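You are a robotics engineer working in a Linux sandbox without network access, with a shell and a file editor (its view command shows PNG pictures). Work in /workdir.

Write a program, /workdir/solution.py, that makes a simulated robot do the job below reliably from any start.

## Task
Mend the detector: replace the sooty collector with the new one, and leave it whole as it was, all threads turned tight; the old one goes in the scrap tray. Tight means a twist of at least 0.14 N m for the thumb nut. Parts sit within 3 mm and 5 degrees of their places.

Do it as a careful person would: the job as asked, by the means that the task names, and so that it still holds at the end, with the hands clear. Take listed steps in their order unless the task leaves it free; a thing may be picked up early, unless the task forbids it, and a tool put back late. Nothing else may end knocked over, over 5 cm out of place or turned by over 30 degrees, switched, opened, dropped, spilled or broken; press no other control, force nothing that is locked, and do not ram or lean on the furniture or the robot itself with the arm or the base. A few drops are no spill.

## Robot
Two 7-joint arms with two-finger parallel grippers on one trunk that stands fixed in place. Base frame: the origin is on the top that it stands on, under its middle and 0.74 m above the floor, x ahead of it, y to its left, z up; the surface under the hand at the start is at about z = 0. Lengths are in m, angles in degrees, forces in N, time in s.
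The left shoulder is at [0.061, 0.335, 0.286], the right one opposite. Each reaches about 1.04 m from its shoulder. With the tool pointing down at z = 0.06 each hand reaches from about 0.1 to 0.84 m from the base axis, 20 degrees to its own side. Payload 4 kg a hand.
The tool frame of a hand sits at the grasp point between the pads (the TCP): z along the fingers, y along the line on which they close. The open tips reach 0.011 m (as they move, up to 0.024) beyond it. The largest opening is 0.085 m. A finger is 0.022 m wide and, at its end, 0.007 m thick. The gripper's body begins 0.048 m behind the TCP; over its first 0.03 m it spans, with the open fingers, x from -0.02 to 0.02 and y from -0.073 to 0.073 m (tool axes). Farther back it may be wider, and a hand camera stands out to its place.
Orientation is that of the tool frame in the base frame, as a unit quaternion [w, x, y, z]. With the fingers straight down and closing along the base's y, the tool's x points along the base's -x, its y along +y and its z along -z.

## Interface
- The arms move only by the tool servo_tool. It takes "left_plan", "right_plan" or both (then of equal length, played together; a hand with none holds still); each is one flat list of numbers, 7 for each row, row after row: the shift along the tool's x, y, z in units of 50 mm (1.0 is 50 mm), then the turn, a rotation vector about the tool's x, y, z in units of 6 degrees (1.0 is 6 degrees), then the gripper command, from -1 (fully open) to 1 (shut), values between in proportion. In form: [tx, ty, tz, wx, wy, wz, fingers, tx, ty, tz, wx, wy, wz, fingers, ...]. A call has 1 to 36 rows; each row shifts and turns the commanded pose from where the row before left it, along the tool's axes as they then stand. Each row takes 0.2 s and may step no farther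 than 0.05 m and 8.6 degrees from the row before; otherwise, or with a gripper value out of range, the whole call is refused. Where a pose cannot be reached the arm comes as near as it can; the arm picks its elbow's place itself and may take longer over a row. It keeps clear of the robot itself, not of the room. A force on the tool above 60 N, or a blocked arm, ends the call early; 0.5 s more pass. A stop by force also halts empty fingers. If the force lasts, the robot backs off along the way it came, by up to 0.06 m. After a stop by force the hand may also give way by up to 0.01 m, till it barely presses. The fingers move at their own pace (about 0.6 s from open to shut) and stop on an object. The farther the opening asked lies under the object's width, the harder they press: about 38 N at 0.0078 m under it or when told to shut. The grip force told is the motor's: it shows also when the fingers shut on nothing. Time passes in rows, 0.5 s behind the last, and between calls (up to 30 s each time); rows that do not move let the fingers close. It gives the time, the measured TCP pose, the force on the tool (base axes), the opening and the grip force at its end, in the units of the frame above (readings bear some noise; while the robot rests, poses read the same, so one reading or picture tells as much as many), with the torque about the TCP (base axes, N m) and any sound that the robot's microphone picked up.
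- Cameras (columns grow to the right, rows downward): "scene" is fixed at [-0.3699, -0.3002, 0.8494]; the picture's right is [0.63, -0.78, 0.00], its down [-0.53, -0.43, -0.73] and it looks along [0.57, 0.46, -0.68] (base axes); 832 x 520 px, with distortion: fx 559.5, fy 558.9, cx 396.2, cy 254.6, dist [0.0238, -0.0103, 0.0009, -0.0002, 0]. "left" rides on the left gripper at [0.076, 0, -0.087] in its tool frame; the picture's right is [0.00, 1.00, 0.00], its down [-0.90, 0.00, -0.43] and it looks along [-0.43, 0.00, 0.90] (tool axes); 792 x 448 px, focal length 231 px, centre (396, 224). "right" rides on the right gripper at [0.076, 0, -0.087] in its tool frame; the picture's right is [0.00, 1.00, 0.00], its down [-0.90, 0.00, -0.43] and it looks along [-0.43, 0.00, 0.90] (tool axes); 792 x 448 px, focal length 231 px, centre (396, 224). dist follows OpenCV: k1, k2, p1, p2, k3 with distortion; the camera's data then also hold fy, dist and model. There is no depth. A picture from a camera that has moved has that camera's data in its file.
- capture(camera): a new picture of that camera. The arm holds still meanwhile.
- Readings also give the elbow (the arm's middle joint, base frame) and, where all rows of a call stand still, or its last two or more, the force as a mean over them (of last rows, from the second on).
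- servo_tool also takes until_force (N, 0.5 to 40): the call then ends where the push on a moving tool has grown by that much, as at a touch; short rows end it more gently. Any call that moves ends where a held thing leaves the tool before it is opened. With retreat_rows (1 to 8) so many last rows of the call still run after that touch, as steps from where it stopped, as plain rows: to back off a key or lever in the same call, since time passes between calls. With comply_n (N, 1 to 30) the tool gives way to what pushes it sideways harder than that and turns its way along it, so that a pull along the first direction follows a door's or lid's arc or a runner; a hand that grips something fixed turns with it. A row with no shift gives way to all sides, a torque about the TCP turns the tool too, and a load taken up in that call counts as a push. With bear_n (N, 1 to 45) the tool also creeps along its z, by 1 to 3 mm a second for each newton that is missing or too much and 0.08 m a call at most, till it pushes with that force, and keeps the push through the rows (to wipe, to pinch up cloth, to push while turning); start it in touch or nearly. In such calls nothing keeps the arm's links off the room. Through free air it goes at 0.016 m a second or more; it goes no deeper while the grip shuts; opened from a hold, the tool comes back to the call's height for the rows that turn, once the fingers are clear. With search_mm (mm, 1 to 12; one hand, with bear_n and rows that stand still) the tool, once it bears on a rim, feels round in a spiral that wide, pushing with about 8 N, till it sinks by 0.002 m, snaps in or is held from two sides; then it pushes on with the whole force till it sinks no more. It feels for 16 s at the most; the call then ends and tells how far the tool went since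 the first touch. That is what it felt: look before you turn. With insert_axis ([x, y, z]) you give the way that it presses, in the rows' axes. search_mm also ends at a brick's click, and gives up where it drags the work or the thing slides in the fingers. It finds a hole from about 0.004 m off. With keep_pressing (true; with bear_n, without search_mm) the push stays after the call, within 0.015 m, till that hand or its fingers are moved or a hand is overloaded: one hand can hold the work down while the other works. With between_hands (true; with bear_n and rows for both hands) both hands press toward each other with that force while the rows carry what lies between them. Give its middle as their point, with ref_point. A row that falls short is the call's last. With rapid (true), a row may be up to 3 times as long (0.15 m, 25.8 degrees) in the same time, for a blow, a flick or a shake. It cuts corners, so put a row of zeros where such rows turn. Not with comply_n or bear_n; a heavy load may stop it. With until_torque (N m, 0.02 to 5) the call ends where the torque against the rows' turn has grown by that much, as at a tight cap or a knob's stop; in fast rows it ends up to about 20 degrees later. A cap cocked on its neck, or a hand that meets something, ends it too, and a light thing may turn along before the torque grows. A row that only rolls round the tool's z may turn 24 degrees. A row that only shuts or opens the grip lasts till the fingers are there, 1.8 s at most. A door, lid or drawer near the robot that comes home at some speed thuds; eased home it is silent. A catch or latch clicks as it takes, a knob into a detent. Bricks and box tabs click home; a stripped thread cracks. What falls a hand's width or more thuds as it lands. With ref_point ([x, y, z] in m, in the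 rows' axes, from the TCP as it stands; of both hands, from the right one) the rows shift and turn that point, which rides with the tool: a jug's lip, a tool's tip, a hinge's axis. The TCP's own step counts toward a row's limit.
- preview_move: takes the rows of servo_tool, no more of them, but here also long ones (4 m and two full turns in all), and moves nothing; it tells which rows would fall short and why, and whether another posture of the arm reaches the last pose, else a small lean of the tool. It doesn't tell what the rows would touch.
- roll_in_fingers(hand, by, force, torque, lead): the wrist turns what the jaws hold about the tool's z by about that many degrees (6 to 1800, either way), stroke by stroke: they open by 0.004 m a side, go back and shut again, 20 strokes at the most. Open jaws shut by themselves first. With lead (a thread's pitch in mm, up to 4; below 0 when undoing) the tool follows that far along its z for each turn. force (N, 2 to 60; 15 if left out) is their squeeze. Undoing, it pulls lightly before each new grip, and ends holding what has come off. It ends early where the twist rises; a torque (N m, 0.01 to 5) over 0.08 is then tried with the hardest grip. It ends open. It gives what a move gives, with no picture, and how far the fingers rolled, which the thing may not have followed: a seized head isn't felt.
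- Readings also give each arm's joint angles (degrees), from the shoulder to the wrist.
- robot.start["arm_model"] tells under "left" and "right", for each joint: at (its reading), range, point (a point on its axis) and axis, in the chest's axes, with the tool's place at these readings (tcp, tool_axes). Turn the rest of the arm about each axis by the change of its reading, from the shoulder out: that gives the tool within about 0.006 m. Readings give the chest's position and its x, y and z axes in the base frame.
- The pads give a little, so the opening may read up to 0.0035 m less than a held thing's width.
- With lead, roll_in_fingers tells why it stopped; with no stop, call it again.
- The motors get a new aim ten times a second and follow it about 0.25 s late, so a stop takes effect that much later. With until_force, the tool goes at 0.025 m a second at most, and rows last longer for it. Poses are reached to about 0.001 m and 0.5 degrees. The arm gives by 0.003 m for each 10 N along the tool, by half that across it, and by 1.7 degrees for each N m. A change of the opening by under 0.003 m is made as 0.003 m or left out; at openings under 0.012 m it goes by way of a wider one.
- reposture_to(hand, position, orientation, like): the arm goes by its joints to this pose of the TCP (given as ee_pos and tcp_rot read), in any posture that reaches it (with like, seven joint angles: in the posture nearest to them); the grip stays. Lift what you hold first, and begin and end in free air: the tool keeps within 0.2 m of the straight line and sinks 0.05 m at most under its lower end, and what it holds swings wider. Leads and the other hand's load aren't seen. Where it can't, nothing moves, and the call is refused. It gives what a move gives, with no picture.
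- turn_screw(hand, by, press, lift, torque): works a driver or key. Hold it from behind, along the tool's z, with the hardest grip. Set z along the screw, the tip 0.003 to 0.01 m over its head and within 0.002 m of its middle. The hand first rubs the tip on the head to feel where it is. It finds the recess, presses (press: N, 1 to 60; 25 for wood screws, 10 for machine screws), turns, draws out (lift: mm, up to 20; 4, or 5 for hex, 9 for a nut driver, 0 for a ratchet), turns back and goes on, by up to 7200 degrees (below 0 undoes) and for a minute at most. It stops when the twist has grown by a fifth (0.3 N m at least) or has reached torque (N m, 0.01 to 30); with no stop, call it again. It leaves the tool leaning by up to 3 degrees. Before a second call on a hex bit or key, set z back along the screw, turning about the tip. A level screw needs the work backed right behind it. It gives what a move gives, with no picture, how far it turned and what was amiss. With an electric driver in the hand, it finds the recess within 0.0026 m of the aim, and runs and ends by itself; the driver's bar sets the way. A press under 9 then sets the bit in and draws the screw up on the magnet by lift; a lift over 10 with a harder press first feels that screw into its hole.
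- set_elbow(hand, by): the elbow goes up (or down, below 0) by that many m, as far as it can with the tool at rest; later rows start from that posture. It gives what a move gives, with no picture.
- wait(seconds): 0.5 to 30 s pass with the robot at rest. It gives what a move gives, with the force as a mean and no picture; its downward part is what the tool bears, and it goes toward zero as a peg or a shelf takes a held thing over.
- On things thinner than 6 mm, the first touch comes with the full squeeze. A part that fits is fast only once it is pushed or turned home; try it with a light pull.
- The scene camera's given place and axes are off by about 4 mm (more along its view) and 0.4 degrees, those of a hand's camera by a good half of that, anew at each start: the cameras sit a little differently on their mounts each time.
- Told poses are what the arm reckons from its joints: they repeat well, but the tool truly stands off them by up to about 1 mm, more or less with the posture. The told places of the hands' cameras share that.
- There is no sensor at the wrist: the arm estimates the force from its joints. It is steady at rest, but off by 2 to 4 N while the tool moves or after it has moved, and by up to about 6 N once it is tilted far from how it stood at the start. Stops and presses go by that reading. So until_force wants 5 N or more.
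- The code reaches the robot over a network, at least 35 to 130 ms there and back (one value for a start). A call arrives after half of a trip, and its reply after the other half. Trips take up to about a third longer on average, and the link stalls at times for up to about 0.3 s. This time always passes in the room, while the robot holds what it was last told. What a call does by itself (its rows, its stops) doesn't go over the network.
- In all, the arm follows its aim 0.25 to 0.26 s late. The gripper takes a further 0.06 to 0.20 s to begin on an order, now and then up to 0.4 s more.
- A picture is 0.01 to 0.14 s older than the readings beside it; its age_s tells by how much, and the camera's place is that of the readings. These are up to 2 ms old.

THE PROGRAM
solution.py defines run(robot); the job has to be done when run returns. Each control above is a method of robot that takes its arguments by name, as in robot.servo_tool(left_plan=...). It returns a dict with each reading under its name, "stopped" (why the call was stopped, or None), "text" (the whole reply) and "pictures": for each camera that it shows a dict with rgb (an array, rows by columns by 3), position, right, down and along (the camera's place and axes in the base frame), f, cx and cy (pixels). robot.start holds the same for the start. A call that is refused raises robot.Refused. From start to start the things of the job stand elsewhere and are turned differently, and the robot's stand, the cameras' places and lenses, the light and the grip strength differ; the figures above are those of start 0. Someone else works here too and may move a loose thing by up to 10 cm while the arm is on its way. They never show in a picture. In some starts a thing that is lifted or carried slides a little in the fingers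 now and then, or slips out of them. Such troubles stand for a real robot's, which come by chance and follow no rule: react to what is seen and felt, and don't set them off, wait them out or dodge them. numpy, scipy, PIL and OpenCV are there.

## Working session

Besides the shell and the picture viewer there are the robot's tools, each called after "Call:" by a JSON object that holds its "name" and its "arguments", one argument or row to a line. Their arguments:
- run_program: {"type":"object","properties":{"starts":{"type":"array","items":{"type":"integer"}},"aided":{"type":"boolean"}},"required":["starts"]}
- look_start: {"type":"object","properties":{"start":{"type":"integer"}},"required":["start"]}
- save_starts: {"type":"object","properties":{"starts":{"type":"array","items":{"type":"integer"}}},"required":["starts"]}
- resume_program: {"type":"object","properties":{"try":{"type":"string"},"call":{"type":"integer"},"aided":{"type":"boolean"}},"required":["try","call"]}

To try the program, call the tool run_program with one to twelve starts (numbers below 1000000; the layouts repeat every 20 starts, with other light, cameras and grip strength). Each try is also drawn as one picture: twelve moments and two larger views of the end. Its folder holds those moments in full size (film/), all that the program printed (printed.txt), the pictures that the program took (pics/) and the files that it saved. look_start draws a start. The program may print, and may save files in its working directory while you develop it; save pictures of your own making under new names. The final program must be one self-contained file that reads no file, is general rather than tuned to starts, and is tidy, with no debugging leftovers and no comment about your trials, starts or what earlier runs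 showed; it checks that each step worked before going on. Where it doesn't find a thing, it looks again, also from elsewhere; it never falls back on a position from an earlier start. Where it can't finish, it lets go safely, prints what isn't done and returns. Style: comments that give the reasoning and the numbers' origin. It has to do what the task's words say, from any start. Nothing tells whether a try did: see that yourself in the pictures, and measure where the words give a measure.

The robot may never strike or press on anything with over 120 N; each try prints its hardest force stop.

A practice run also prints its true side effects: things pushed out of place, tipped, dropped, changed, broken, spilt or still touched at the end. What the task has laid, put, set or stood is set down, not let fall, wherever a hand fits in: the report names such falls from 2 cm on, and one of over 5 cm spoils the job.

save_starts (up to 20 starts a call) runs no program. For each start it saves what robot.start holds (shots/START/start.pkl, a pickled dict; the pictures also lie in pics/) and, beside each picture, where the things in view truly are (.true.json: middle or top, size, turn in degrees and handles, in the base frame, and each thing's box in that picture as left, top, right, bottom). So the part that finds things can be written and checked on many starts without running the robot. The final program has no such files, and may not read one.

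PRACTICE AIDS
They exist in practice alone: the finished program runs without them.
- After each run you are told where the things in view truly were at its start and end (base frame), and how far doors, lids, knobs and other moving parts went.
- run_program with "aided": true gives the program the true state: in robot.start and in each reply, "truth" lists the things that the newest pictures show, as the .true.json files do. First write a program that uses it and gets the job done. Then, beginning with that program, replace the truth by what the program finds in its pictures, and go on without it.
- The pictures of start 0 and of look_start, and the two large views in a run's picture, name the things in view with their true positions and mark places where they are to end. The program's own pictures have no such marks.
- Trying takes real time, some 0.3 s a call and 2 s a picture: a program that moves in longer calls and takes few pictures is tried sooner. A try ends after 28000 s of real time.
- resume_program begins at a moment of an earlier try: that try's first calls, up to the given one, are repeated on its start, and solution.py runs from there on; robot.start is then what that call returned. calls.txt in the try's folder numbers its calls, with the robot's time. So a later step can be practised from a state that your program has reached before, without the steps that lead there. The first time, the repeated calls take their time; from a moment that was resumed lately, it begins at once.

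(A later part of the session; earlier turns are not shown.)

```bash
cd /workdir; cat src/a_head.py src/b_parts.py
```

```text
"""Replace the sooty collector of the flame detector and put the detector together again.

From the bottom up the detector is: base, lower insulator ring, collector, upper ring, chimney,
clamp plate and two thumb nuts. One hand takes it apart down to the collector, stands the parts on
bare table, sets the old collector into the scrap tray and builds the stack up again on the new one.
All places come from the camera on that hand. Lengths are in m and angles in degrees.
"""
from contextlib import suppress
from dataclasses import dataclass, field, replace
from functools import cached_property, lru_cache
from itertools import product
from operator import itemgetter
from typing import NamedTuple

import cv2
import numpy as np
from scipy import ndimage
from scipy.optimize import least_squares
from scipy.spatial.transform import Rotation

UP = np.array([0.0, 0.0, 1.0])


class Failure(Exception):
    """A step that could not be done; the text says which."""


class Lost(Exception):
    """The part is not, or no longer, between the fingers."""


def turn(yaw, tilt=0.0):
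    """The rotation by `tilt` about y and then by `yaw` about z: it leans z toward that yaw."""
    (cy, ct), (sy, st) = np.cos(np.radians([yaw, tilt])), np.sin(np.radians([yaw, tilt]))
    return np.array([[cy * ct, -sy, cy * st], [sy * ct, cy, sy * st], [-st, 0.0, ct]])


def heading(degrees):
    """The level unit vectors at these angles from the base's x."""
    a = np.radians(degrees)
    return np.stack([np.cos(a), np.sin(a), np.zeros_like(a)], axis=-1)


def wrap(degrees, period=360.0):
    return (degrees + period / 2) % period - period / 2


def unit(vectors):
    return vectors / np.maximum(np.linalg.norm(vectors, axis=-1, keepdims=True), 1e-12)


def raised(pose, z):
    """The same point, place or pose at another height."""
    return np.r_[pose[:2], z, pose[3:]]


def apart(a, b):
    """The distance of two points as seen from above."""
    return float(np.hypot(a[0] - b[0], a[1] - b[1]))


# ------------------------------------------------------------------------------------------------
# The parts. Sizes were measured with the hand camera and the jaws; heights count from a part's foot.
# A part's place is (x, y, z, yaw, tilt): the middle of its foot, and how its axis leans.
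# ------------------------------------------------------------------------------------------------

@dataclass(frozen=True)
class Kind:
    sections: tuple    # coaxial cylinders as (radius, from, to); the jaws hold the last
    width: float       # what the jaws read when they hold it upright
    reach: float       # how far below its top the fingertips may go, short of a shoulder or the table
    seat: float        # the height of its foot when it is in place on the detector
    channel: str       # the colour channel in which its top stands out
    rims: tuple = ()   # the edges of its top face: (radius, 1 if brighter outward, -1 if darker, 0 if either)
    foot_bore: float = 0.0
    tilts: tuple = (0.0,)   # at which it can rest: on its foot, on two of its edges, on its top
    propped: tuple = ()     # more tilts from which to look for it, as it may lean on something
    skin: str = ""     # the mask of a picture in which all of it stands out

    @property
    def height(self):
        return max(top for _, _, top in self.sections)

    @property
    def radius(self):
        return max(radius for radius, _, _ in self.sections)

    @property
    def lid(self):
        """Its top face alone, for where the rest is hidden."""
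        face = (self.rims[1][0], self.height - 0.001, self.height)
        return replace(self, sections=(face,), foot_bore=0.0, skin="")

    def span(self, tilt):
        """How far it reaches below and above the middle of its foot at a tilt."""
        side, _, up = turn(0, tilt)[:, 2]
        corners = [h * up + s * radius * side for radius, *ends in self.sections for h in ends for s in (-1, 1)]
        return -min(corners), max(corners)

    def resting(self, spot, yaw=0.0, tilt=0.0):
        """Its place when it rests with its middle over a spot (x, y, z) of a level face."""
        back = self.height / 2 * turn(yaw, tilt)[:2, 2]
        return np.array([*(spot[:2] - back), spot[2] + self.span(tilt)[0], yaw, tilt])

    def spot(self, place):
        """The reverse of `resting`."""
        ahead = self.height / 2 * turn(*place[3:])[:2, 2]
        return np.array([*(place[:2] + ahead), place[2] - self.span(place[4])[0]])


NUT = Kind(((0.006, 0, 0.006), (0.011, 0.004, 0.014)), width=0.0216, reach=0.0115, seat=0.090,
           channel="warm", rims=((0.0032, 1), (0.0105, -1)), foot_bore=0.0034, tilts=(0.0, 40.0, 90.0, 180.0),
           skin="yellow")
PLATE = Kind(((0.021, 0, 0.010),), width=0.042, reach=0.0095, seat=0.080, channel="brass")
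CHIMNEY = Kind(((0.022, 0, 0.030), (0.014, 0.020, 0.066)), width=0.028, reach=0.032, seat=0.050,
               channel="grey", rims=((0.0094, 1), (0.013, 0)), foot_bore=0.017, tilts=(0.0, 90.0, 102.5, 180.0),
               propped=(50.0, 140.0))
RING = Kind(((0.015, 0, 0.014),), width=0.0292, reach=0.012, seat=0.059,
            channel="grey", rims=((0.0082, 1), (0.0149, -1)), foot_bore=0.0082, tilts=(0.0, 90.0),
            propped=(33.0,))
SOOTY = Kind(((0.013, 0.008, 0.011), (0.008, 0, 0.044)), width=0.0152, reach=0.029, seat=0.048,
             channel="grey", rims=((0.00485, 1), (0.0076, 1)), foot_bore=0.005, tilts=(0.0, 98.5, 180.0),
             propped=(50.0, 140.0), skin="black")
COLLECTOR = replace(SOOTY, rims=((0.00485, 1), (0.0072, 0)), skin="detail")

PLATE_SIZE = np.array([0.128, 0.042])       # its "radius" above is half its width
BLOCK_SIZE, BLOCK_TOP = np.array([0.140, 0.066]), 0.030
STUD_OFFSET = 0.050       # each stud from the detector's axis
NUT_LOOSE = 0.096         # the foot of a nut that is off its thread and rests on the stud's plain tip
TRAY_SIZE, TRAY_RIM, TRAY_FLOOR = np.array([0.130, 0.100]), 0.026, 0.004
```

```bash
cd /workdir; cat src/c_vision.py
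```

```text
# ------------------------------------------------------------------------------------------------
# Seeing. There is no depth, but the parts' shapes and the heights of what they rest on are known,
# so their edges are drawn into the picture for each place in question and compared with it.
# ------------------------------------------------------------------------------------------------

DARK = 0.4                      # the black gripper is less bright than this, with the table as 1
GRAIN = 0.015                   # the slope a pixel, on that scale, up to which an edge may be grain
EDGE, BORE, FLAT = range(3)     # along a line of a part, a picture shows: an edge, a dark hole, no edge


class Patch:
    """A level grid of points around a centre; rows run along y, columns along x."""

    def __init__(self, centre, half, step):
        self.step = step
        n = int(np.ceil(half / step))
        self.origin = np.array(centre[:2], float) - n * step
        line = np.arange(2 * n + 1) * step
        self.xy = np.stack(np.meshgrid(line, line), axis=-1) + self.origin

    def at(self, z):
        return np.dstack([self.xy, np.full(self.xy.shape[:2], z)])

    def spots(self, *heights):
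        return np.vstack([self.at(z).reshape(-1, 3) for z in heights])

    def lookup(self, grid, points):
        """The values of a grid over this patch at the nearest cells to these points."""
        cell = np.clip(np.rint((points[..., :2] - self.origin) / self.step), 0, len(grid) - 1).astype(int)
        return grid[cell[..., 1], cell[..., 0]]

    def disc(self, radius):
        size = 2 * int(round(radius / self.step)) + 1
        return cv2.getStructuringElement(cv2.MORPH_ELLIPSE, (size, size))


class View:
    """A picture of the hand camera, taken with the TCP at `tcp`. `mount`, one array shared by all
    views, is how the camera truly sits against its told place: a shift and a rotation vector in the
    camera's axes, and a level shift in the base's."""

    def __init__(self, picture, tcp, mount, table_colour=None):
        rgb = picture["rgb"].astype(np.float32)
        # The grey table fills most of the upper half of a picture, so it sets white and exposure.
        self.table_colour = np.median(rgb[:220], axis=(0, 1)) if table_colour is None else table_colour
        self.rgb = rgb / self.table_colour.astype(np.float32)
        r, g, b = np.moveaxis(self.rgb, 2, 0)
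        self.channels = {"grey": (r + g + b) / 3, "brass": (r + g) / 2 - b, "red": r - g, "warm": (r + g - b) / 2}
        grey = cv2.GaussianBlur(self.channels["grey"], (0, 0), 1.2)
        slope = np.hypot(cv2.Sobel(grey, cv2.CV_32F, 1, 0), cv2.Sobel(grey, cv2.CV_32F, 0, 1)) / 8
        tint = cv2.GaussianBlur(np.hypot(self.channels["brass"], self.channels["red"]), (0, 0), 1.5)
        # Shadows and sheen change the table by under 2 % a pixel.
        self.channels["plain"] = np.float32((slope < 0.02 * np.maximum(grey, 0.7)) & (tint < 0.15))
        self.told = np.array(picture["position"], float)
        axes = np.array([picture["right"], picture["down"], picture["along"]]).T
        self.axes = Rotation.from_matrix(axes).as_matrix()
        self.focal, self.centre = picture["f"], np.array([picture["cx"], picture["cy"]])
        self.tcp, self.mount = tcp, mount

    @property
    def eye(self):
        return self.told + self.axes @ self.mount[:3] + [*self.mount[6:], 0.0]

    def project(self, points, shifts=None):
        """The pixels of points; with `shifts`, a row of pixels for each of these."""
        axes = self.axes @ Rotation.from_rotvec(self.mount[3:6]).as_matrix()
        q = (points - self.eye) @ axes
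        if shifts is None:
            return q[..., :2] / np.maximum(q[..., 2:], 1e-3) * self.focal + self.centre
        x, y, z = np.float32(q.T[:, None]) + np.float32(shifts @ axes).T[..., None]
        scale = self.focal / np.maximum(z, 1e-3)
        return np.dstack([x * scale + float(self.centre[0]), y * scale + float(self.centre[1])])

    def sample(self, channel, points):
        """A channel at a 2-D array of points; NaN where they lie outside the picture."""
        uv = self.project(points).astype(np.float32)
        return cv2.remap(self.channels[channel], uv[..., 0], uv[..., 1], cv2.INTER_CUBIC,
                         borderMode=cv2.BORDER_CONSTANT, borderValue=np.nan)

    def shows(self, points):
        """Whether these points fall in the picture and above the wedge that the gripper fills in it."""
        offsets = self.project(points) - self.centre
        wedge = 15 + 0.5 * np.maximum(np.abs(offsets[..., 0]) - 110, 0)
        return (np.abs(offsets) < self.centre).all(axis=-1) & (offsets[..., 1] < wedge)

    def pixel(self, point):
        """The width of a pixel at this point."""
        return float(np.linalg.norm(point - self.eye)) / self.focal

    @cached_property
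    def yellow(self):
        """1 on brass, in light or shade."""
        _, g, b = np.moveaxis(self.rgb, 2, 0)
        return np.clip((g - b) / (g + b + 0.2) / 0.12 - 0.6, 0, 1)

    @cached_property
    def black(self):
        """Higher by 1 on soot than on the table beside it, in light or shade."""
        return np.clip(-np.log2(self.rgb.max(axis=2) + 0.05), 0, 2.2)

    @cached_property
    def detail(self):
        """1 on rims, glints and other fine detail; 0 where there are only grain and soft shadows."""
        root = np.sqrt(self.channels["grey"])
        fine = np.abs(cv2.GaussianBlur(root, (0, 0), 0.8) - cv2.GaussianBlur(root, (0, 0), 1.6))
        fine = cv2.GaussianBlur(fine, (0, 0), 1.0)
        return np.float32(np.clip((fine - 1.5 * np.median(fine[:220])) / 0.005, 0, 1))

    @cached_property
    def edges(self):
        """Four numbers a pixel: the direction across an edge with its angle doubled, so that it is
        the same whichever side is brighter, and the plain direction toward the brighter side."""
        smooth = cv2.GaussianBlur(np.sqrt(self.rgb), (0, 0), 0.6)     # the root lifts dark parts
        dx, dy = (cv2.Sobel(smooth, cv2.CV_32F, *order) / 8 for order in ((1, 0), (0, 1)))
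        doubled = np.dstack([(dx * dx - dy * dy).mean(axis=2), (2 * dx * dy).mean(axis=2)])
        slope = np.linalg.norm(doubled, axis=2, keepdims=True) ** 0.5
        # Against the steepest slope nearby only an edge's crest counts in full, and grain hardly at all.
        scale = cv2.dilate(slope, np.ones((3, 3)))[..., None] + GRAIN
        return np.float32(np.dstack([unit(doubled) * slope, dx.mean(axis=2), dy.mean(axis=2)]) / scale)


def outline(kind, eye, grown=0.0):
    """The lines of a round part, grown by so much, for an eye given in the part's own frame: points,
    their tangents and their roles. A circle's tangents run anticlockwise as seen from the eye."""
    lines = []

    def circle(radius, h, role):
        out = heading(np.linspace(0, 360, 8 + int(radius / 0.0007), endpoint=False))
        lines.append((radius * out + h * UP, np.cross(UP, out) * np.sign(eye[2] - h), np.full(len(out), role)))

    (bore, _), (rim, _) = kind.rims
    circle(bore, kind.height, BORE)
    circle(kind.foot_bore, 0.0, BORE)
    if kind is NUT:
        circle(bore + 0.003, kind.height, FLAT)      # where it would show its collar if it stood on its head
        knurl = (kind.radius + grown) * heading(np.arange(0, 360, 10.0)) + (kind.height - 0.005) * UP
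        lines.append((knurl, np.tile(UP, (len(knurl), 1)), np.full(len(knurl), EDGE)))
    for radius, low, high in np.add(kind.sections, (grown, -grown, grown)):
        circle(radius, low, EDGE)
        circle(radius, high, EDGE)
        if np.linalg.norm(unit(eye)[:2]) > 0.35:     # its sides, unless it is seen end on
            along = np.outer(np.arange(low + 0.002, high, 0.003), UP)
            for side in np.outer((-radius, radius), unit(np.cross(UP, eye))):
                lines.append((side + along, np.tile(UP, (len(along), 1)), np.full(len(along), EDGE)))
    return [np.concatenate(column) for column in zip(*lines)]


def pierces(kind, points, eye, grown, start=-1.0):
    """Whether the lines from these points to the eye, from `start` on, pass through the grown part."""
    ways, hit = unit(eye - points) + 1e-9, False
    nearest = -(points * ways)[:, :2].sum(axis=1) / (ways * ways)[:, :2].sum(axis=1)
    for radius, *ends in np.add(kind.sections, (grown, -grown, grown)):
        enter, leave = np.sort((ends - points[:, 2:]) / ways[:, 2:]).T.clip(start)
        closest = points + nearest.clip(enter, leave)[:, None] * ways
        hit |= (enter < leave) & (np.hypot(*closest.T[:2]) < radius)
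    return hit


def match(view, kind, spots, yaw, tilt):
    """For each of these spots, which lie close together: how well a part resting there would match,
    from 0 (as by chance) to about 1 (sharp edges along its lines, a dark bore, the right colour)."""
    middle, axes = spots.mean(axis=0), turn(yaw, tilt)
    foot = kind.resting(middle, yaw, tilt)[:3]
    eye, pixel = (view.eye - foot) @ axes, view.pixel(foot)

    def seen(image, points):
        uv = view.project(points @ axes.T + foot, spots - middle)
        return cv2.remap(image, uv[..., 0], uv[..., 1], cv2.INTER_LINEAR)

    lines = outline(kind, eye)
    points, tangents, roles = (column[~pierces(kind, lines[0], eye, -0.0002, 0.001)] for column in lines)
    here, ahead = (view.project((points + step * tangents) @ axes.T + foot) for step in (0, 0.001))
    across = unit(ahead - here)[:, ::-1] * [-1, 1]
    doubled = np.c_[across[:, 0] ** 2 - across[:, 1] ** 2, 2 * across.prod(axis=1)]
    wanted = np.c_[doubled * (1.0 * (roles == EDGE) - (roles == FLAT))[:, None], across * (roles == BORE)[:, None]]
    scores = seen(view.edges, points).reshape(len(spots), -1) @ np.float32(wanted.ravel()) / np.sum(roles != FLAT)
    if kind is CHIMNEY:
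        # Its polished sides have faint edges, but it bears a yellow band.
        out = heading(np.arange(0, 360, 20.0))
        facing = kind.radius * out[out @ unit(eye) > 0.4]
        if len(facing):
            scores += 0.35 * seen(view.yellow, np.vstack([facing + 0.012 * UP, facing + 0.019 * UP])).mean(axis=1) - 0.1
    if kind.skin:
        # Its skin has to fill the silhouette evenly and end there; clutter gets about 0.15 for that.
        mask, halo = getattr(view, kind.skin), pixel * (7 if kind.skin == "detail" else 2)
        inner, outer = (outline(kind, eye, grown)[0][::2] for grown in (-min(0.75 * halo, 0.003), halo))
        values = seen(mask, inner)
        inside = np.maximum(values.mean(axis=1) - 0.5 * values.std(axis=1), 0)
        outside = seen(mask, outer[~pierces(kind, outer, eye, 0.7 * halo)]).mean(axis=1)
        scores = (scores + 0.4 * (np.clip(inside - outside, 0, 1) ** 2 - 0.15)) * np.minimum(2 * inside, 1)
    return scores


def best_places(views, kind, spots, attitudes, count=1):
    """The (score, place) that match all the views best, at least 0.015 apart."""
    tiles = np.unique(np.floor((spots - spots.min(axis=0)) / 0.05), axis=0, return_inverse=True)[1].ravel()
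    scores = np.zeros((len(spots), len(attitudes)))
    for tile in np.unique(tiles):
        for column, attitude in enumerate(attitudes):
            scores[tiles == tile, column] = np.mean(
                [match(view, kind, spots[tiles == tile], *attitude) for view in views], axis=0)
    found = []
    for _ in range(count):
        row, column = np.unravel_index(scores.argmax(), scores.shape)
        found.append((float(scores[row, column]), kind.resting(spots[row], *attitudes[column])))
        scores[np.linalg.norm(spots - spots[row], axis=1) < 0.015] = -1
    return found


def refine(views, kind, place):
    """Follow a rough match uphill to the best (score, place) nearby. A tilt at which the part would
    have to lean on something must match better by 0.06, as much as chance gains from that freedom."""

    def best_near(place, attitudes):
        spot = kind.spot(place)
        return best_places(views, kind, Patch(spot, 0.003, 0.001).spots(spot[2]), attitudes)[0]

    yaw, tilt = place[3:]
    resting = leaning = best_near(place, [(yaw + d, tilt) for d in (range(-9, 10, 3) if tilt % 180 else [0])])
    for step in (12, 12, 6):
        axes = turn(*leaning[1][3:])
        x, y, z = np.transpose([axes @ turn(way, step)[:, 2] for way in range(0, 360, 60)])
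        tilted = best_near(leaning[1], np.degrees([np.arctan2(y, x), np.arccos(z.clip(-1, 1))]).T)
        leaning = max(leaning, tilted, key=itemgetter(0))
    odd = min(abs(leaning[1][4] - tilt) for tilt in kind.tilts) > 4
    resting = (resting[0] - 0.06 * (tilt not in kind.tilts), resting[1])
    return max(resting, (leaning[0] - 0.06 if odd else -1, leaning[1]), key=itemgetter(0))


def find_rectangle(mask, patch, size):
    """Where a rectangle is best filled by the mask and clear of it all round: (score, point, yaw)."""
    border = 0.012
    local = Patch((0, 0), np.hypot(*size) / 2 + 2 * border, patch.step).xy
    best = (-1.0, None, None)
    for yaw in np.arange(0, 180, 4.0):
        outside = (np.abs(local @ turn(yaw)[:2, :2]) - size / 2).max(axis=-1)
        inner, outer = outside < 0, (outside > border / 2) & (outside < 1.5 * border)
        kernel = (inner / inner.sum() - outer / outer.sum()).astype(np.float32)
        score = cv2.filter2D(mask.astype(np.float32), -1, kernel, borderType=cv2.BORDER_CONSTANT)
        cell = np.unravel_index(score.argmax(), score.shape)
        if score[cell] > best[0]:
            best = (float(score[cell]), patch.xy[cell], yaw)
    return best


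def tinted(view, patch, z, channel, sign):
    """1 where the plane at height z is strongly coloured (blue plate, red tray), else 0;
    a half where the black gripper or the picture's border hides it."""
    points = patch.at(z)
    grey, tint = (np.nan_to_num(view.sample(name, points)) for name in ("grey", channel))
    return np.where(sign * tint > 0.6 * grey + 0.05, 1.0, np.where(grey < DARK, 0.5, 0.0))


def locate(views, kind, spots, count=1):
    """The likeliest (score, place) of a part that rests on one of these spots in any of its ways."""
    low, high = spots.min(axis=0), spots.max(axis=0)
    if kind is not PLATE:
        # From afar the rims are 8 pixels in radius, and 10 degrees move them by little over one.
        step = 20.0 if (high - low)[:2].max() > 0.1 else 10.0
        tilts = kind.tilts + kind.propped
        attitudes = [(yaw, tilt) for tilt in tilts for yaw in (np.arange(0, 360, step) if tilt % 180 else [0.0])]
        return [refine(views, kind, place) for _, place in best_places(views, kind, spots, attitudes, count)]
    patch, found = Patch((low + high) / 2, (high - low)[:2].max() / 2 + 0.09, 0.003), []
    for z in np.unique(spots[:, 2]):
        blue = np.mean([tinted(view, patch, z + PLATE.height, "brass", -1) for view in views], axis=0)
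        score, point, yaw = find_rectangle(blue, patch, PLATE_SIZE)
        found.append((0.7 * score, np.array([*point, z, yaw, 0.0])))     # on the scale of the other scores
    return [max(found, key=itemgetter(0))]


def top_edges(kind, view, place):
    """The edges by which an upright part is measured: points, outward normals and signs."""
    top = place[2] + kind.height
    if kind.rims:
        normals = heading(np.arange(0, 360, 7.5))
        points = [raised(place[:3], top) + radius * normals for radius, sign in kind.rims if sign]
        signs = np.repeat([sign for _, sign in kind.rims if sign], len(normals))
        return np.vstack(points), np.tile(normals, (len(points), 1)), signs
    points, normals = [], []
    for quarter, count in enumerate((10, 24, 10, 24)):
        normal, along = heading(place[3] + 90.0 * quarter), heading(place[3] + 90.0 * quarter + 90)
        out, length = np.roll(PLATE_SIZE, quarter) / 2
        middle = place[:3] + out * normal
        # The plate's sides are blue too: where one faces the camera, blue ends at its lower edge.
        middle[2] = place[2] if normal @ (view.eye - middle) > 0 else top
        points.append(middle + np.linspace(-0.9, 0.9, count)[:, None] * length * along)
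        normals.append(np.tile(normal, (count, 1)))
    return np.vstack(points), np.vstack(normals), np.ones(68)


class Edges:
    """The picture's edges next to those of a part's top, looked for within `reach` across them."""

    def __init__(self, view, kind, place, reach):
        self.view, self.kind = view, kind
        points, normals, self.signs = top_edges(kind, view, place)
        step, margin = 0.0001, 8
        offsets = np.arange(-round(reach / step) - margin, round(reach / step) + margin + 1) * step
        profiles = view.sample(kind.channel, points[:, None] + offsets[:, None] * normals[:, None])
        slopes = np.nan_to_num(ndimage.gaussian_filter1d(profiles, 3, axis=1, order=1, mode="nearest"))
        slopes = (slopes * self.signs[:, None])[:, margin:-margin]
        best = slopes.argmax(axis=1)
        found = points + offsets[best + margin, None] * normals
        self.pixels = view.project(found)
        self.across = unit(view.project(found + step * np.cross(UP, normals)) - self.pixels)[:, ::-1] * [1, -1]
        self.outward = np.sign(((view.project(found + step * normals) - self.pixels) * self.across).sum(axis=1))
        # An edge counts in full from 8 % of the table's brightness a pixel; grain makes about 2 %.
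        contrast = slopes.max(axis=1) / step * view.pixel(points[0])
        self.weights = np.clip(contrast / 0.08, 0, 1) * ((best > 0) & (best < slopes.shape[1] - 1))

    def misses(self, place, bloom):
        """In pixels. Blur makes bright faces look wider all round, by `bloom` pixels."""
        drawn = self.view.project(top_edges(self.kind, self.view, place)[0])
        return ((drawn - self.pixels) * self.across).sum(axis=1) - bloom * self.signs * self.outward

    def residuals(self, place, bloom):
        """Damped beyond a third of a pixel, so that stray edges pull no harder than good ones."""
        misses = self.misses(place, bloom)
        return self.weights * misses / np.sqrt(1 + np.abs(misses) / 0.3)

    def agreement(self, place, bloom):
        return float(np.mean(self.weights * (np.abs(self.misses(place, bloom)) < 0.7)))


def on_rims(view, kind, place):
    """The place within 0.002 at which a round part's rims show best. Contrast counts only up to a
    point, so that a faint whole circle beats a glint on the chamfer beside it."""
    points, normals, signs = top_edges(kind, view, place)
    shifts, across = Patch((0, 0), 0.002, 0.0002).spots(0.0), 0.6 * view.pixel(points[0]) * normals
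    outer, inner = (view.sample(kind.channel, points + shifts[:, None] + side * across) for side in (1, -1))
    contrast = np.nan_to_num(outer - inner) * signs
    return np.r_[place[:3] + shifts[(contrast / (np.abs(contrast) + 0.1)).mean(axis=1).argmax()], place[3:]]


def fit(views, kind, place):
    """Refine an upright part's place on the edges of its top; also gives the share that agree.
    One view can't tell height from distance, so the height is set free only with several."""
    start = np.array([*(on_rims(views[-1], kind, place) if kind.rims else place)[:4], 0.0])
    doubt = np.array([0.02, 0.02, 0.001 if len(views) > 1 else 0.00001, 20.0, 0.3])
    x = start
    for reach in (0.001, 0.001) if kind.rims else (0.006, 0.003, 0.0012):
        edges = [Edges(view, kind, x, reach) for view in views]
        x = least_squares(lambda v: np.concatenate([e.residuals(v, v[4]) for e in edges] + [(v - start) / doubt]),
                          x, x_scale=doubt).x
    return np.r_[x[:4], 0.0], float(np.mean([e.agreement(x, x[4]) for e in edges]))


def stray(view, kind, believed, lowest):
    """How far from its believed place an upright part shows, if it may be up to 0.012 higher or
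    `lowest` lower. The camera looks at a slant, so a change of height shows as two thirds as much."""
    if kind is PLATE:
        place, agree = fit([view], kind, believed)
        return apart(place, believed) if agree > 0.5 else np.inf
    top = believed[2] + kind.height
    spots = Patch(believed, 0.004, 0.001).spots(*(top - 0.001 + np.arange(-lowest, 0.012, 0.002)))
    ray = best_places([view], kind.lid, spots, [(0.0, 0.0)])[0][1][:3] + kind.height * UP - view.eye
    # The point at the believed height that lies in the same line of sight.
    guess = np.r_[(view.eye + ray * (top - view.eye[2]) / ray[2])[:2], believed[2:]]
    return apart(fit([view], kind, guess)[0], believed)


def calibrate(views, centre, yaw):
    """Fit the camera's mount together with the places of both nuts and the chimney.

    Turning the hand about the vertical shows the mount's sideways error; the studs' known
    distance gives the scale and with it the camera's height. Returns the three points and the
    share of edges that agree.
    """
    kinds, mount = (NUT, NUT, CHIMNEY), views[0].mount
    # The camera rides on the hand, so what doesn't turn of its told distance from the TCP is an error.
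    terms = np.vstack([np.c_[view.axes, -np.eye(3, 2)] for view in views])
    mount[6:] = np.linalg.lstsq(terms, np.ravel([view.told - view.tcp for view in views]), rcond=None)[0][3:]
    points = [centre + side * STUD_OFFSET * heading(yaw)[:2] for side in (-1, 1, 0)]
    # Each picture alone first, as the raw mount may be off by more than an edge search reaches.
    edges = []
    for view in views:
        for kind, point in zip(kinds, points):
            spots = Patch(point, 0.012, 0.001).spots(kind.seat + kind.height - 0.001)
            guess = best_places([view], kind.lid, spots, [(0.0, 0.0)])[0][1]
            edges.append(Edges(view, kind, fit([view], kind, guess)[0], 0.0012))

    def places(x):
        mount[:6] = x[:6]
        return [np.array([*x[6 + 2 * i:8 + 2 * i], kind.seat, 0]) for i, kind in enumerate(kinds)] * len(views)

    def residuals(x):
        span = np.linalg.norm(x[6:8] - x[8:10]) - 2 * STUD_OFFSET
        priors = np.r_[x[:3] / 0.004, x[3:6] / 0.005, span / 0.00005, x[12] / 0.3]
        return np.concatenate([e.residuals(place, x[12]) for e, place in zip(edges, places(x))] + [priors])

    x = least_squares(residuals, np.r_[mount[:6], np.ravel(points), 0], x_scale=np.r_[np.full(12, 0.001), 0.3]).x
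    agree = np.mean([e.agreement(place, x[12]) for e, place in zip(edges, places(x))])
    return x[6:12].reshape(3, 2), float(agree)


def bare_table(view, patch, seed):
    """Where the picture shows plain grey table that hangs together with the cells in `seed`."""
    plain = np.uint8(np.nan_to_num(view.sample("plain", patch.at(0.0))) > 0.5)
    # Opening cuts the narrow necks through which the table would leak into other pale faces.
    _, labels = cv2.connectedComponents(cv2.morphologyEx(plain, cv2.MORPH_OPEN, patch.disc(0.010)))
    return np.isin(labels, np.unique(labels[seed])) & (labels > 0)


def vanished(view, kind, place):
    """Whether the picture shows plain table, and not the gripper, where an upright part's top should be."""
    points = top_edges(kind, view, place)[0][None]
    return np.mean((view.sample("plain", points) > 0.5) & (view.sample("grey", points) > DARK)) > 0.9
```

```bash
cd /workdir; cat src/d_hand.py src/e_bench.py
```

```text
# ------------------------------------------------------------------------------------------------
# The hand. A pose is (x, y, z, yaw, pitch): fingers down, leaned by pitch about the line on which
# they close, then turned by yaw about the vertical. Yaw is not wrapped, as the wrist winds up.
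# ------------------------------------------------------------------------------------------------

SHUT = 1.0
WIDEST = 0.085
TIPS = 0.024          # how far the fingertips reach beyond the TCP when they are nearly shut
PAD = 0.011           # half a finger's width
CAMERA = np.array([0.076, 0.0, -0.087])     # its place in the hand's frame
TOUCH = 6.0           # N; the force estimate wanders by 2 to 4 N while the arm moves
STROKE = 23.5         # degrees a row; a plain roll may have 24


def orientation(pose):
    return turn(pose[3], 180 + pose[4])


def wrist(pose):
    """The point in which the wrist's axes meet."""
    return pose[:3] - 0.31 * orientation(pose)[:, 2]


def yaws(start=0.0, step=15.0):
    """Yaws in steps from one, over all that the wrist might reach."""
    return wrap(start) + np.arange(-360, 361, step)


def between(start, end, step, degrees):
    """Evenly spaced poses from start (left out) to end."""
    count = max(np.linalg.norm((end - start)[:3]) / step, np.linalg.norm((end - start)[3:]) / degrees, 1)
    return list(np.linspace(start, end, int(np.ceil(count)) + 1)[1:])


def box_points(low, high, spacing=0.008):
    """Points all over the faces of a box."""
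    lines = [np.linspace(a, b, int(np.ceil((b - a) / spacing)) + 1) for a, b in zip(low, high)]
    points = np.stack(np.meshgrid(*lines), axis=-1).reshape(-1, 3)
    return points[(np.isclose(points, low) | np.isclose(points, high)).any(axis=1)]


@lru_cache(maxsize=None)
def part_points(kind):
    """A part's surface in its own frame."""
    if kind is PLATE:
        return box_points((*-PLATE_SIZE / 2, 0.002), (*PLATE_SIZE / 2, kind.height))
    return np.vstack([radius * heading(np.arange(0, 360, 30.0)) + h * UP
                      for radius, low, high in kind.sections for h in np.linspace(low, high, 4)])


@lru_cache(maxsize=200)
def hand_points(opening):
    """The hand's surface in its own frame, by the robot's data sheet and a little generous.
    The pads are drawn 0.006 thicker inward, as nothing else may get between them and a part."""
    half = opening / 2
    flange = [0.047 * heading(np.arange(0, 360, 15.0)) - z * UP for z in np.arange(0.078, 0.3, 0.025)]
    pad = box_points((-PAD, half - 0.006, -0.018), (PAD, half + 0.008, TIPS))
    return np.vstack([pad, pad * [1, -1, 1],
                      box_points((-0.02, -half - 0.031, -0.048), (0.02, half + 0.031, -0.018)),   # links
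                      box_points((-0.02, -0.073, -0.09), (0.02, 0.073, -0.048)),                  # body
                      box_points((0.04, -0.047, -0.125), (0.095, 0.047, -0.078), 0.012),          # camera
                      *flange])


class Hand:
    def __init__(self, robot, side):
        self.robot, self.side = robot, side
        self.shoulder = np.array([0.061, 0.335 if side == "left" else -0.335, 0.286])
        model = robot.start["arm_model"][side]
        # The arms mirror each other: the last joint counts with the yaw on one, against it on the other.
        self.joint_sense = -np.sign(np.dot(model["axis"][6], model["tool_axes"][2]))
        self.mount = np.zeros(8)
        self.table_colour = None
        self.fingers = -1.0
        self.holding = False
        self.wrist_offset = None
        self.read(robot.start)

    def read(self, reply):
        w, x, y, z = reply[self.side + "_tcp_rot"]
        self.axes = Rotation.from_quat([x, y, z, w]).as_matrix()
        yaw = np.degrees(np.arctan2(-self.axes[0, 1], self.axes[1, 1]))
        pitch = np.degrees(np.arctan2(self.axes[2, 0], -self.axes[2, 2]))
        self.pose = np.r_[reply[self.side + "_ee_pos"], yaw, pitch]
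        # The last joint tells which of the yaws a full turn apart this is.
        joint = self.joint_sense * reply[self.side + "_joint angles"][6]
        if self.wrist_offset is not None:
            self.pose[3] += 360 * round((joint - self.wrist_turn(self.pose)) / 360)
        self.wrist_offset = joint - self.pose[3] + self.swing(self.pose)
        self.opening = reply[self.side + "_opening"]
        self.stopped = reply.get("stopped")

    def look(self):
        self.read(self.robot.wait(seconds=0.5))     # the arm creeps on for a moment after a move
        picture = self.robot.capture(camera=self.side)["pictures"][self.side]
        view = View(picture, self.pose[:3], self.mount, self.table_colour)
        self.table_colour = view.table_colour
        return view

    def row(self, shift=(0, 0, 0), degrees=(0, 0, 0)):
        return [float(v) for v in (*np.divide(shift, 0.05), *np.divide(degrees, 6.0), self.fingers)]

    def roll(self, degrees, rate):
        count = int(abs(degrees) / (rate + 1e-9)) + 1
        return [self.row(degrees=(0, 0, degrees / count))] * count

    def rows_through(self, poses):
        position, axes, rows = self.pose[:3], self.axes, []
        for pose in poses:
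            goal = orientation(pose)
            rows.append(self.row(axes.T @ (pose[:3] - position),
                                 Rotation.from_matrix(axes.T @ goal).as_rotvec(degrees=True)))
            position, axes = pose[:3], goal
        return rows

    def play(self, rows, **options):
        """Run the rows; True if the robot ended them early."""
        for first in range(0, len(rows), 36):
            plan = [value for row in rows[first:first + 36] for value in row]
            self.read(self.robot.servo_tool(**{self.side + "_plan": plan}, **options))
            if self.holding and (self.opening < 0.005 or "left the tool" in (self.stopped or "")):
                self.holding = False
                raise Lost
            if self.stopped:
                return True
        return False

    def move(self, *corners):
        """Through free air, resting for a row at each corner so that it isn't cut. A load goes at
        0.1 m a second, so that it would fall on the spot rather than roll away."""
        poses, step = [self.pose], 0.02 if self.holding else 0.04
        for corner in corners:
            if len(poses) == 1 or not np.allclose(corner, poses[-1]):
                poses += between(poses[-1], corner, step, 7.5) + [corner]
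        if self.play(self.rows_through(poses[1:])):
            raise Failure(f"the arm was stopped on its way: {self.stopped}")

    def feel(self, z, force=TOUCH, step=0.003, over=None):
        """Straight up or down to z, above the pose `over`; True if it met something before."""
        goal = raised(self.pose if over is None else over, z)
        return self.play(self.rows_through(between(self.pose, goal, step, 7.5)), until_force=force)

    def set_opening(self, opening):
        """Shut with the full force for None, else go to that opening."""
        self.holding = False
        fingers = SHUT if opening is None else 1 - 2 * min(opening / WIDEST, 1)
        if fingers != self.fingers:
            self.fingers = fingers
            self.play([self.row()])

    def twist(self, degrees, rate=STROKE, **options):
        """Shut the fingers and roll the wrist, above 0 the way that tightens; returns how far."""
        start, self.fingers, self.holding = self.pose[3], SHUT, True
        self.play([self.row()] + self.roll(degrees, rate), **options)
        return start - self.pose[3]

    def wind_back(self, pose, opening):
        """Open the fingers and roll back to a pose. They are centred on it only afterwards, as
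        the pose that is read in or right after a grip is a strained one."""
        self.set_opening(opening)
        if self.play(self.roll(self.pose[3] - pose[3], STROKE)):
            raise Failure(f"the wrist was stopped: {self.stopped}")
        self.move(pose)

    def can_follow(self, corners):
        """Whether the robot itself finds the whole way in reach and clear of its own body."""
        poses = [self.pose]
        for corner in corners:
            poses += between(poses[-1], corner, 0.08, 35.0)
        plan = [value for row in self.rows_through(poses[1:]) for value in row]
        try:
            return "fall short" not in self.robot.preview_move(**{self.side + "_plan": plan})["text"]
        except self.robot.Refused:
            return False

    def swing(self, pose):
        return np.degrees(np.arctan2(pose[1] - self.shoulder[1], pose[0] - self.shoulder[0]))

    def wrist_turn(self, pose):
        """The last joint's angle to expect at a pose: it makes up for the arm's swing as well."""
        return self.wrist_offset + pose[3] - self.swing(pose)

    def stretch(self, pose):
        """How far the wrist is from the shoulder; the elbow allows 0.243 to 0.73."""
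        return np.linalg.norm(wrist(pose) - self.shoulder)

    def may_reach(self, pose):
        """A quick guess before the robot is asked."""
        return 0.255 < self.stretch(pose) < 0.68 and abs(self.wrist_turn(pose)) < 155

    def strain(self, pose):
        """0 for an easy pose. It grows toward the last joint's ends, near the shoulder, where the
        elbow has to swing wildly, and where the hand leans back toward the post."""
        return (max(abs(self.wrist_turn(pose)) - 110, 0) / 30 + 50 * max(0.31 - self.stretch(pose), 0)
                + 0.4 * abs(pose[4]) * max(0.2 - wrist(pose)[0], 0))

    def is_over(self, pose):
        """Where a pose is out of reach, the arm comes as near as it can without reporting a stop."""
        return apart(self.pose, pose) < 0.005 and np.abs(self.pose - pose)[3:].max() < 4


# ------------------------------------------------------------------------------------------------
# The bench: what stands where, as a map of heights that the hand has to stay above.
# ------------------------------------------------------------------------------------------------

@dataclass(eq=False)
class Part:
    kind: Kind
    name: str
    place: np.ndarray          # where it was last seen or set down
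    seated: bool = True        # in its place on the detector
    seat_yaw: float = 0.0      # the yaw that it had there
    tried: list = field(default_factory=list)      # where it has been sought since it was last held
    awkward: list = field(default_factory=list)    # spots from which it could only be moved elsewhere

    @property
    def spot(self):
        return self.kind.spot(self.place)

    @property
    def top(self):
        return self.place[2] + self.kind.span(self.place[4])[1]


class Clearance:
    """How far a set of points stays from everything in a map of heights."""

    # Margins, and what each adds to the cost of a pose.
    COSTS = {0.0: 14, 0.002: 7.5, 0.004: 3.8, 0.007: 2.1, 0.010: 1.5, 0.015: 1}

    def __init__(self, bench, without):
        self.patch, heights = bench.patch, bench.heights(without)
        grown = [cv2.dilate(heights, self.patch.disc(margin)) for margin in self.COSTS]
        # With no margin at all, a wall gets the benefit of the doubt as well.
        grown[0] = np.maximum(bench.known_heights(without), cv2.erode(bench.unknown, self.patch.disc(0.008)))
        # No margin is kept from the table and the tray's floor, since parts are set down on them.
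        self.maps = np.dstack([np.where(g > TRAY_FLOOR + 0.001, g + margin, -0.001)
                               for g, margin in zip(grown, self.COSTS)])

    def of(self, points, pose):
        """The widest margin that these points of the hand's frame keep at a pose; -1 if they collide."""
        placed = points @ orientation(pose).T + pose[:3]
        kept = (self.patch.lookup(self.maps, placed) < placed[:, 2:]).all(axis=0)
        return max([-1.0] + [margin for margin, ok in zip(self.COSTS, kept) if ok])


class Bench:
    def __init__(self, centre, yaw):
        self.patch = Patch((0.15, 0.0), 0.5, 0.002)
        self.centre, self.yaw = centre, yaw        # the detector's axis and the line of its studs
        self.pipes = self.pipes_on(1) + self.pipes_on(-1)      # till it is seen which side has them
        self.tray = None                           # (point, yaw)
        self.parts = []
        self.bare = np.zeros(self.patch.xy.shape[:2], bool)
        self.unknown = np.zeros(self.bare.shape, np.float32)

    @property
    def studs(self):
        return [self.centre + side * STUD_OFFSET * heading(self.yaw)[:2] for side in (-1, 1)]

    def pipes_on(self, side):
        """The middles of the two brass gas pipes, if they stick out of this side of the block."""
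        return [self.centre + turn(self.yaw)[:2, :2] @ (along, side * 0.042) for along in (-0.03, 0.03)]

    def find_pipes(self, views):
        def brass(pipes):
            return sum(np.nansum(view.sample("brass", np.c_[pipes, [0.016] * 2][None])) for view in views)

        self.pipes = max(map(self.pipes_on, (1, -1)), key=brass)

    def distance(self, centre, size=(0, 0), yaw=0.0):
        """From each cell to a rectangle, or to a point."""
        local = (self.patch.xy - centre[:2]) @ turn(yaw)[:2, :2]
        return np.linalg.norm(np.maximum(np.abs(local) - np.divide(size, 2), 0), axis=-1)

    def distance_to(self, part):
        kind, (yaw, tilt) = part.kind, part.place[3:]
        if kind is PLATE:
            return self.distance(part.place, PLATE_SIZE, yaw)
        if tilt > 80 and tilt < 110:
            return self.distance(part.spot, (kind.height, 2 * kind.radius), yaw)
        return np.maximum(self.distance(part.spot) - kind.radius, 0)

    def in_tray(self):
        return self.distance(self.tray[0], TRAY_SIZE - 0.012, self.tray[1]) == 0

    def known_heights(self, without=()):
        heights = np.zeros(self.bare.shape, np.float32)

        def add(height, distance, radius=0.0):
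            covered = distance <= radius + self.patch.step / 2
            heights[covered] = np.maximum(heights[covered], height)

        # The robot: the post's foot, plate and mast, and the feet of both arms.
        add(0.07, self.distance((0.005, 0)), 0.05)
        add(0.10, self.distance((-0.02, 0), (0.19, 0.06)))
        add(0.60, self.distance((-0.045, 0), (0.10, 0)), 0.018)
        for side in (-1, 1):
            add(0.60, self.distance((0.061, side * 0.335)), 0.048)
        # The detector: block, ears, socket, gas pipes and studs.
        add(BLOCK_TOP, self.distance(self.centre, BLOCK_SIZE, self.yaw))
        add(0.010, self.distance(self.centre, (0.184, 0.022), self.yaw))
        add(0.056, self.distance(self.centre), 0.022)
        for pipe in self.pipes:
            add(0.021, self.distance(pipe, (0.011, 0.018), self.yaw))
        for stud in self.studs:
            add(0.099, self.distance(stud), 0.004)
        if self.tray:
            add(TRAY_RIM, self.distance(self.tray[0], TRAY_SIZE, self.tray[1]))
            heights[self.in_tray()] = TRAY_FLOOR
        for part in self.parts:
            if part not in without:
                add(part.top, self.distance_to(part))
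        return heights

    def height_under(self, part, point):
        """The top of what stands at a point, leaving out the part itself."""
        return float(self.known_heights((part,))[self.distance(point) < 0.008].max())

    def heights(self, without=()):
        return np.maximum(self.known_heights(without), self.unknown)

    def hidden(self, points, eye, heights):
        """Which of these points lie in or behind something, as seen from the eye."""
        sights = (points + share * (eye - points) for share in np.arange(0, 0.75, 0.015))
        return np.any([self.patch.lookup(heights, sight) > sight[..., 2] for sight in sights], axis=0)

    def map_table(self, view):
        """Find the bare table. Whatever else is large and not a known thing counts as a wall that
        leans back like the leaflet, which stands 0.265 high and 20 degrees off the vertical."""
        known = self.known_heights()
        around = self.distance(self.centre, (0.184, 0.064), self.yaw)
        self.bare = bare_table(view, self.patch, (around > 0.01) & (around < 0.03)) & (known == 0)
        explained = self.hidden(self.patch.at(0.0), view.eye, known)
        explained = cv2.dilate(np.uint8(explained), self.patch.disc(0.008)) > 0
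        walls = cv2.morphologyEx(np.uint8(~self.bare & ~explained), cv2.MORPH_OPEN, self.patch.disc(0.03))
        # A small part and a shadow can make a blot of 0.07 together; a wall is over 0.12 each way.
        _, labels, stats, _ = cv2.connectedComponentsWithStats(walls)
        walls[stats[labels, cv2.CC_STAT_AREA] < (0.12 / self.patch.step) ** 2] = 0
        # Blur and shadow end the plain table at least 0.008 before a wall's foot.
        depth = cv2.distanceTransform(walls, cv2.DIST_L2, 5) * self.patch.step - 0.008
        self.unknown = np.clip(depth * np.tan(np.radians(73)), 0, 0.275).astype(np.float32)

    def room(self, load):
        """For each cell, how far the free table reaches around it."""
        room = cv2.distanceTransform(np.uint8(self.bare), cv2.DIST_L2, 5) * self.patch.step
        room = np.minimum(room, self.distance(self.tray[0], TRAY_SIZE, self.tray[1]) - 0.01)
        for part in self.parts:
            if not part.seated and part is not load:
                # The open fingers and their links need 0.025 beside a part to take it again.
                room = np.minimum(room, self.distance_to(part) - 0.02)
        return room

    def seats(self, part):
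        """The points over which a part belongs, the studs or the detector's axis, if they are free."""
        rivals = [p for p in self.parts if p.seated and p is not part and p.kind.seat == part.kind.seat]
        return [seat for seat in (self.studs if part.kind is NUT else [self.centre])
                if all(apart(seat, p.place) > 0.01 for p in rivals)]

    def footings(self, part, point, within, step):
        """The spots near a point on which a lost part may rest: on the table, in the tray, on the
        block or the plate, or anywhere along the way down to its seat."""
        others = [p for p in self.parts if p is not part]
        heights = self.known_heights((part,))
        levels = np.float32([TRAY_FLOOR, BLOCK_TOP] + [p.top for p in others if p.kind is PLATE])
        floor, needs = heights * np.isin(heights, levels), 0.6 * part.kind.radius
        # Ears, pipes and the tray's rim are drawn too large to rule a spot out.
        free = cv2.dilate(heights, self.patch.disc(needs)) < np.maximum(floor, TRAY_RIM) + 0.001
        free &= self.unknown < 0.03
        for other in others:
            free &= (self.distance_to(other) > needs) | (other.kind is PLATE)
        spots = Patch(point, within, step).spots(0.0)
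        spots[:, 2] = self.patch.lookup(floor, spots)
        spots = spots[self.patch.lookup(free, spots)]
        # What lies half on a parked plate has its other end on the table.
        found = [spots, spots[np.isclose(spots[:, 2], PLATE.height, atol=0.003)] * [1, 1, 0]]
        for seat in self.seats(part):
            if apart(seat, point) < within:
                top = max(self.height_under(part, seat), part.kind.seat)
                found.append(Patch(seat, 0.005, step).spots(*np.arange(part.kind.seat, top + 0.002, 0.003)))
        return np.vstack(found)

    def worth_matching(self, part, view):
        """The footings of a part on which a picture would show it, and doesn't show bare table."""
        spots = self.footings(part, view.eye, 0.3, 0.002)
        middles = spots + part.kind.height / 2 * UP
        # The line of sight is followed from where it leaves the part, which may sit around another.
        hidden = self.hidden(middles + part.kind.radius * unit(view.eye - middles), view.eye, self.heights((part,)))
        bare = self.patch.lookup(bare_table(view, self.patch, self.bare), spots) & (spots[:, 2] == 0)
        return spots[view.shows(middles) & ~bare & ~hidden]

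    def concealed(self, part, poses):
        """For each pose of the hand, the share of a part that other things would hide from the camera."""
        eyes = np.reshape([pose[:3] + orientation(pose) @ CAMERA for pose in poses], (-1, 3))
        points = part.spot + part.kind.radius * (UP + heading(np.arange(0, 360, 90.0)))
        return self.hidden(points, eyes[:, None], self.heights((part,))).mean(axis=1)

    def misses(self, part, view):
        """Whether a picture shows bare table where a part was left standing on it."""
        if part.seated or part.place[4] or part.place[2] > TRAY_FLOOR / 2 or apart(part.place, view.eye) > 0.25:
            return False
        top = raised(part.place[:3], part.top)
        in_sight = view.shows(top) and not self.hidden(top, view.eye, self.known_heights((part,)))
        return in_sight and vanished(view, part.kind, part.place)
```

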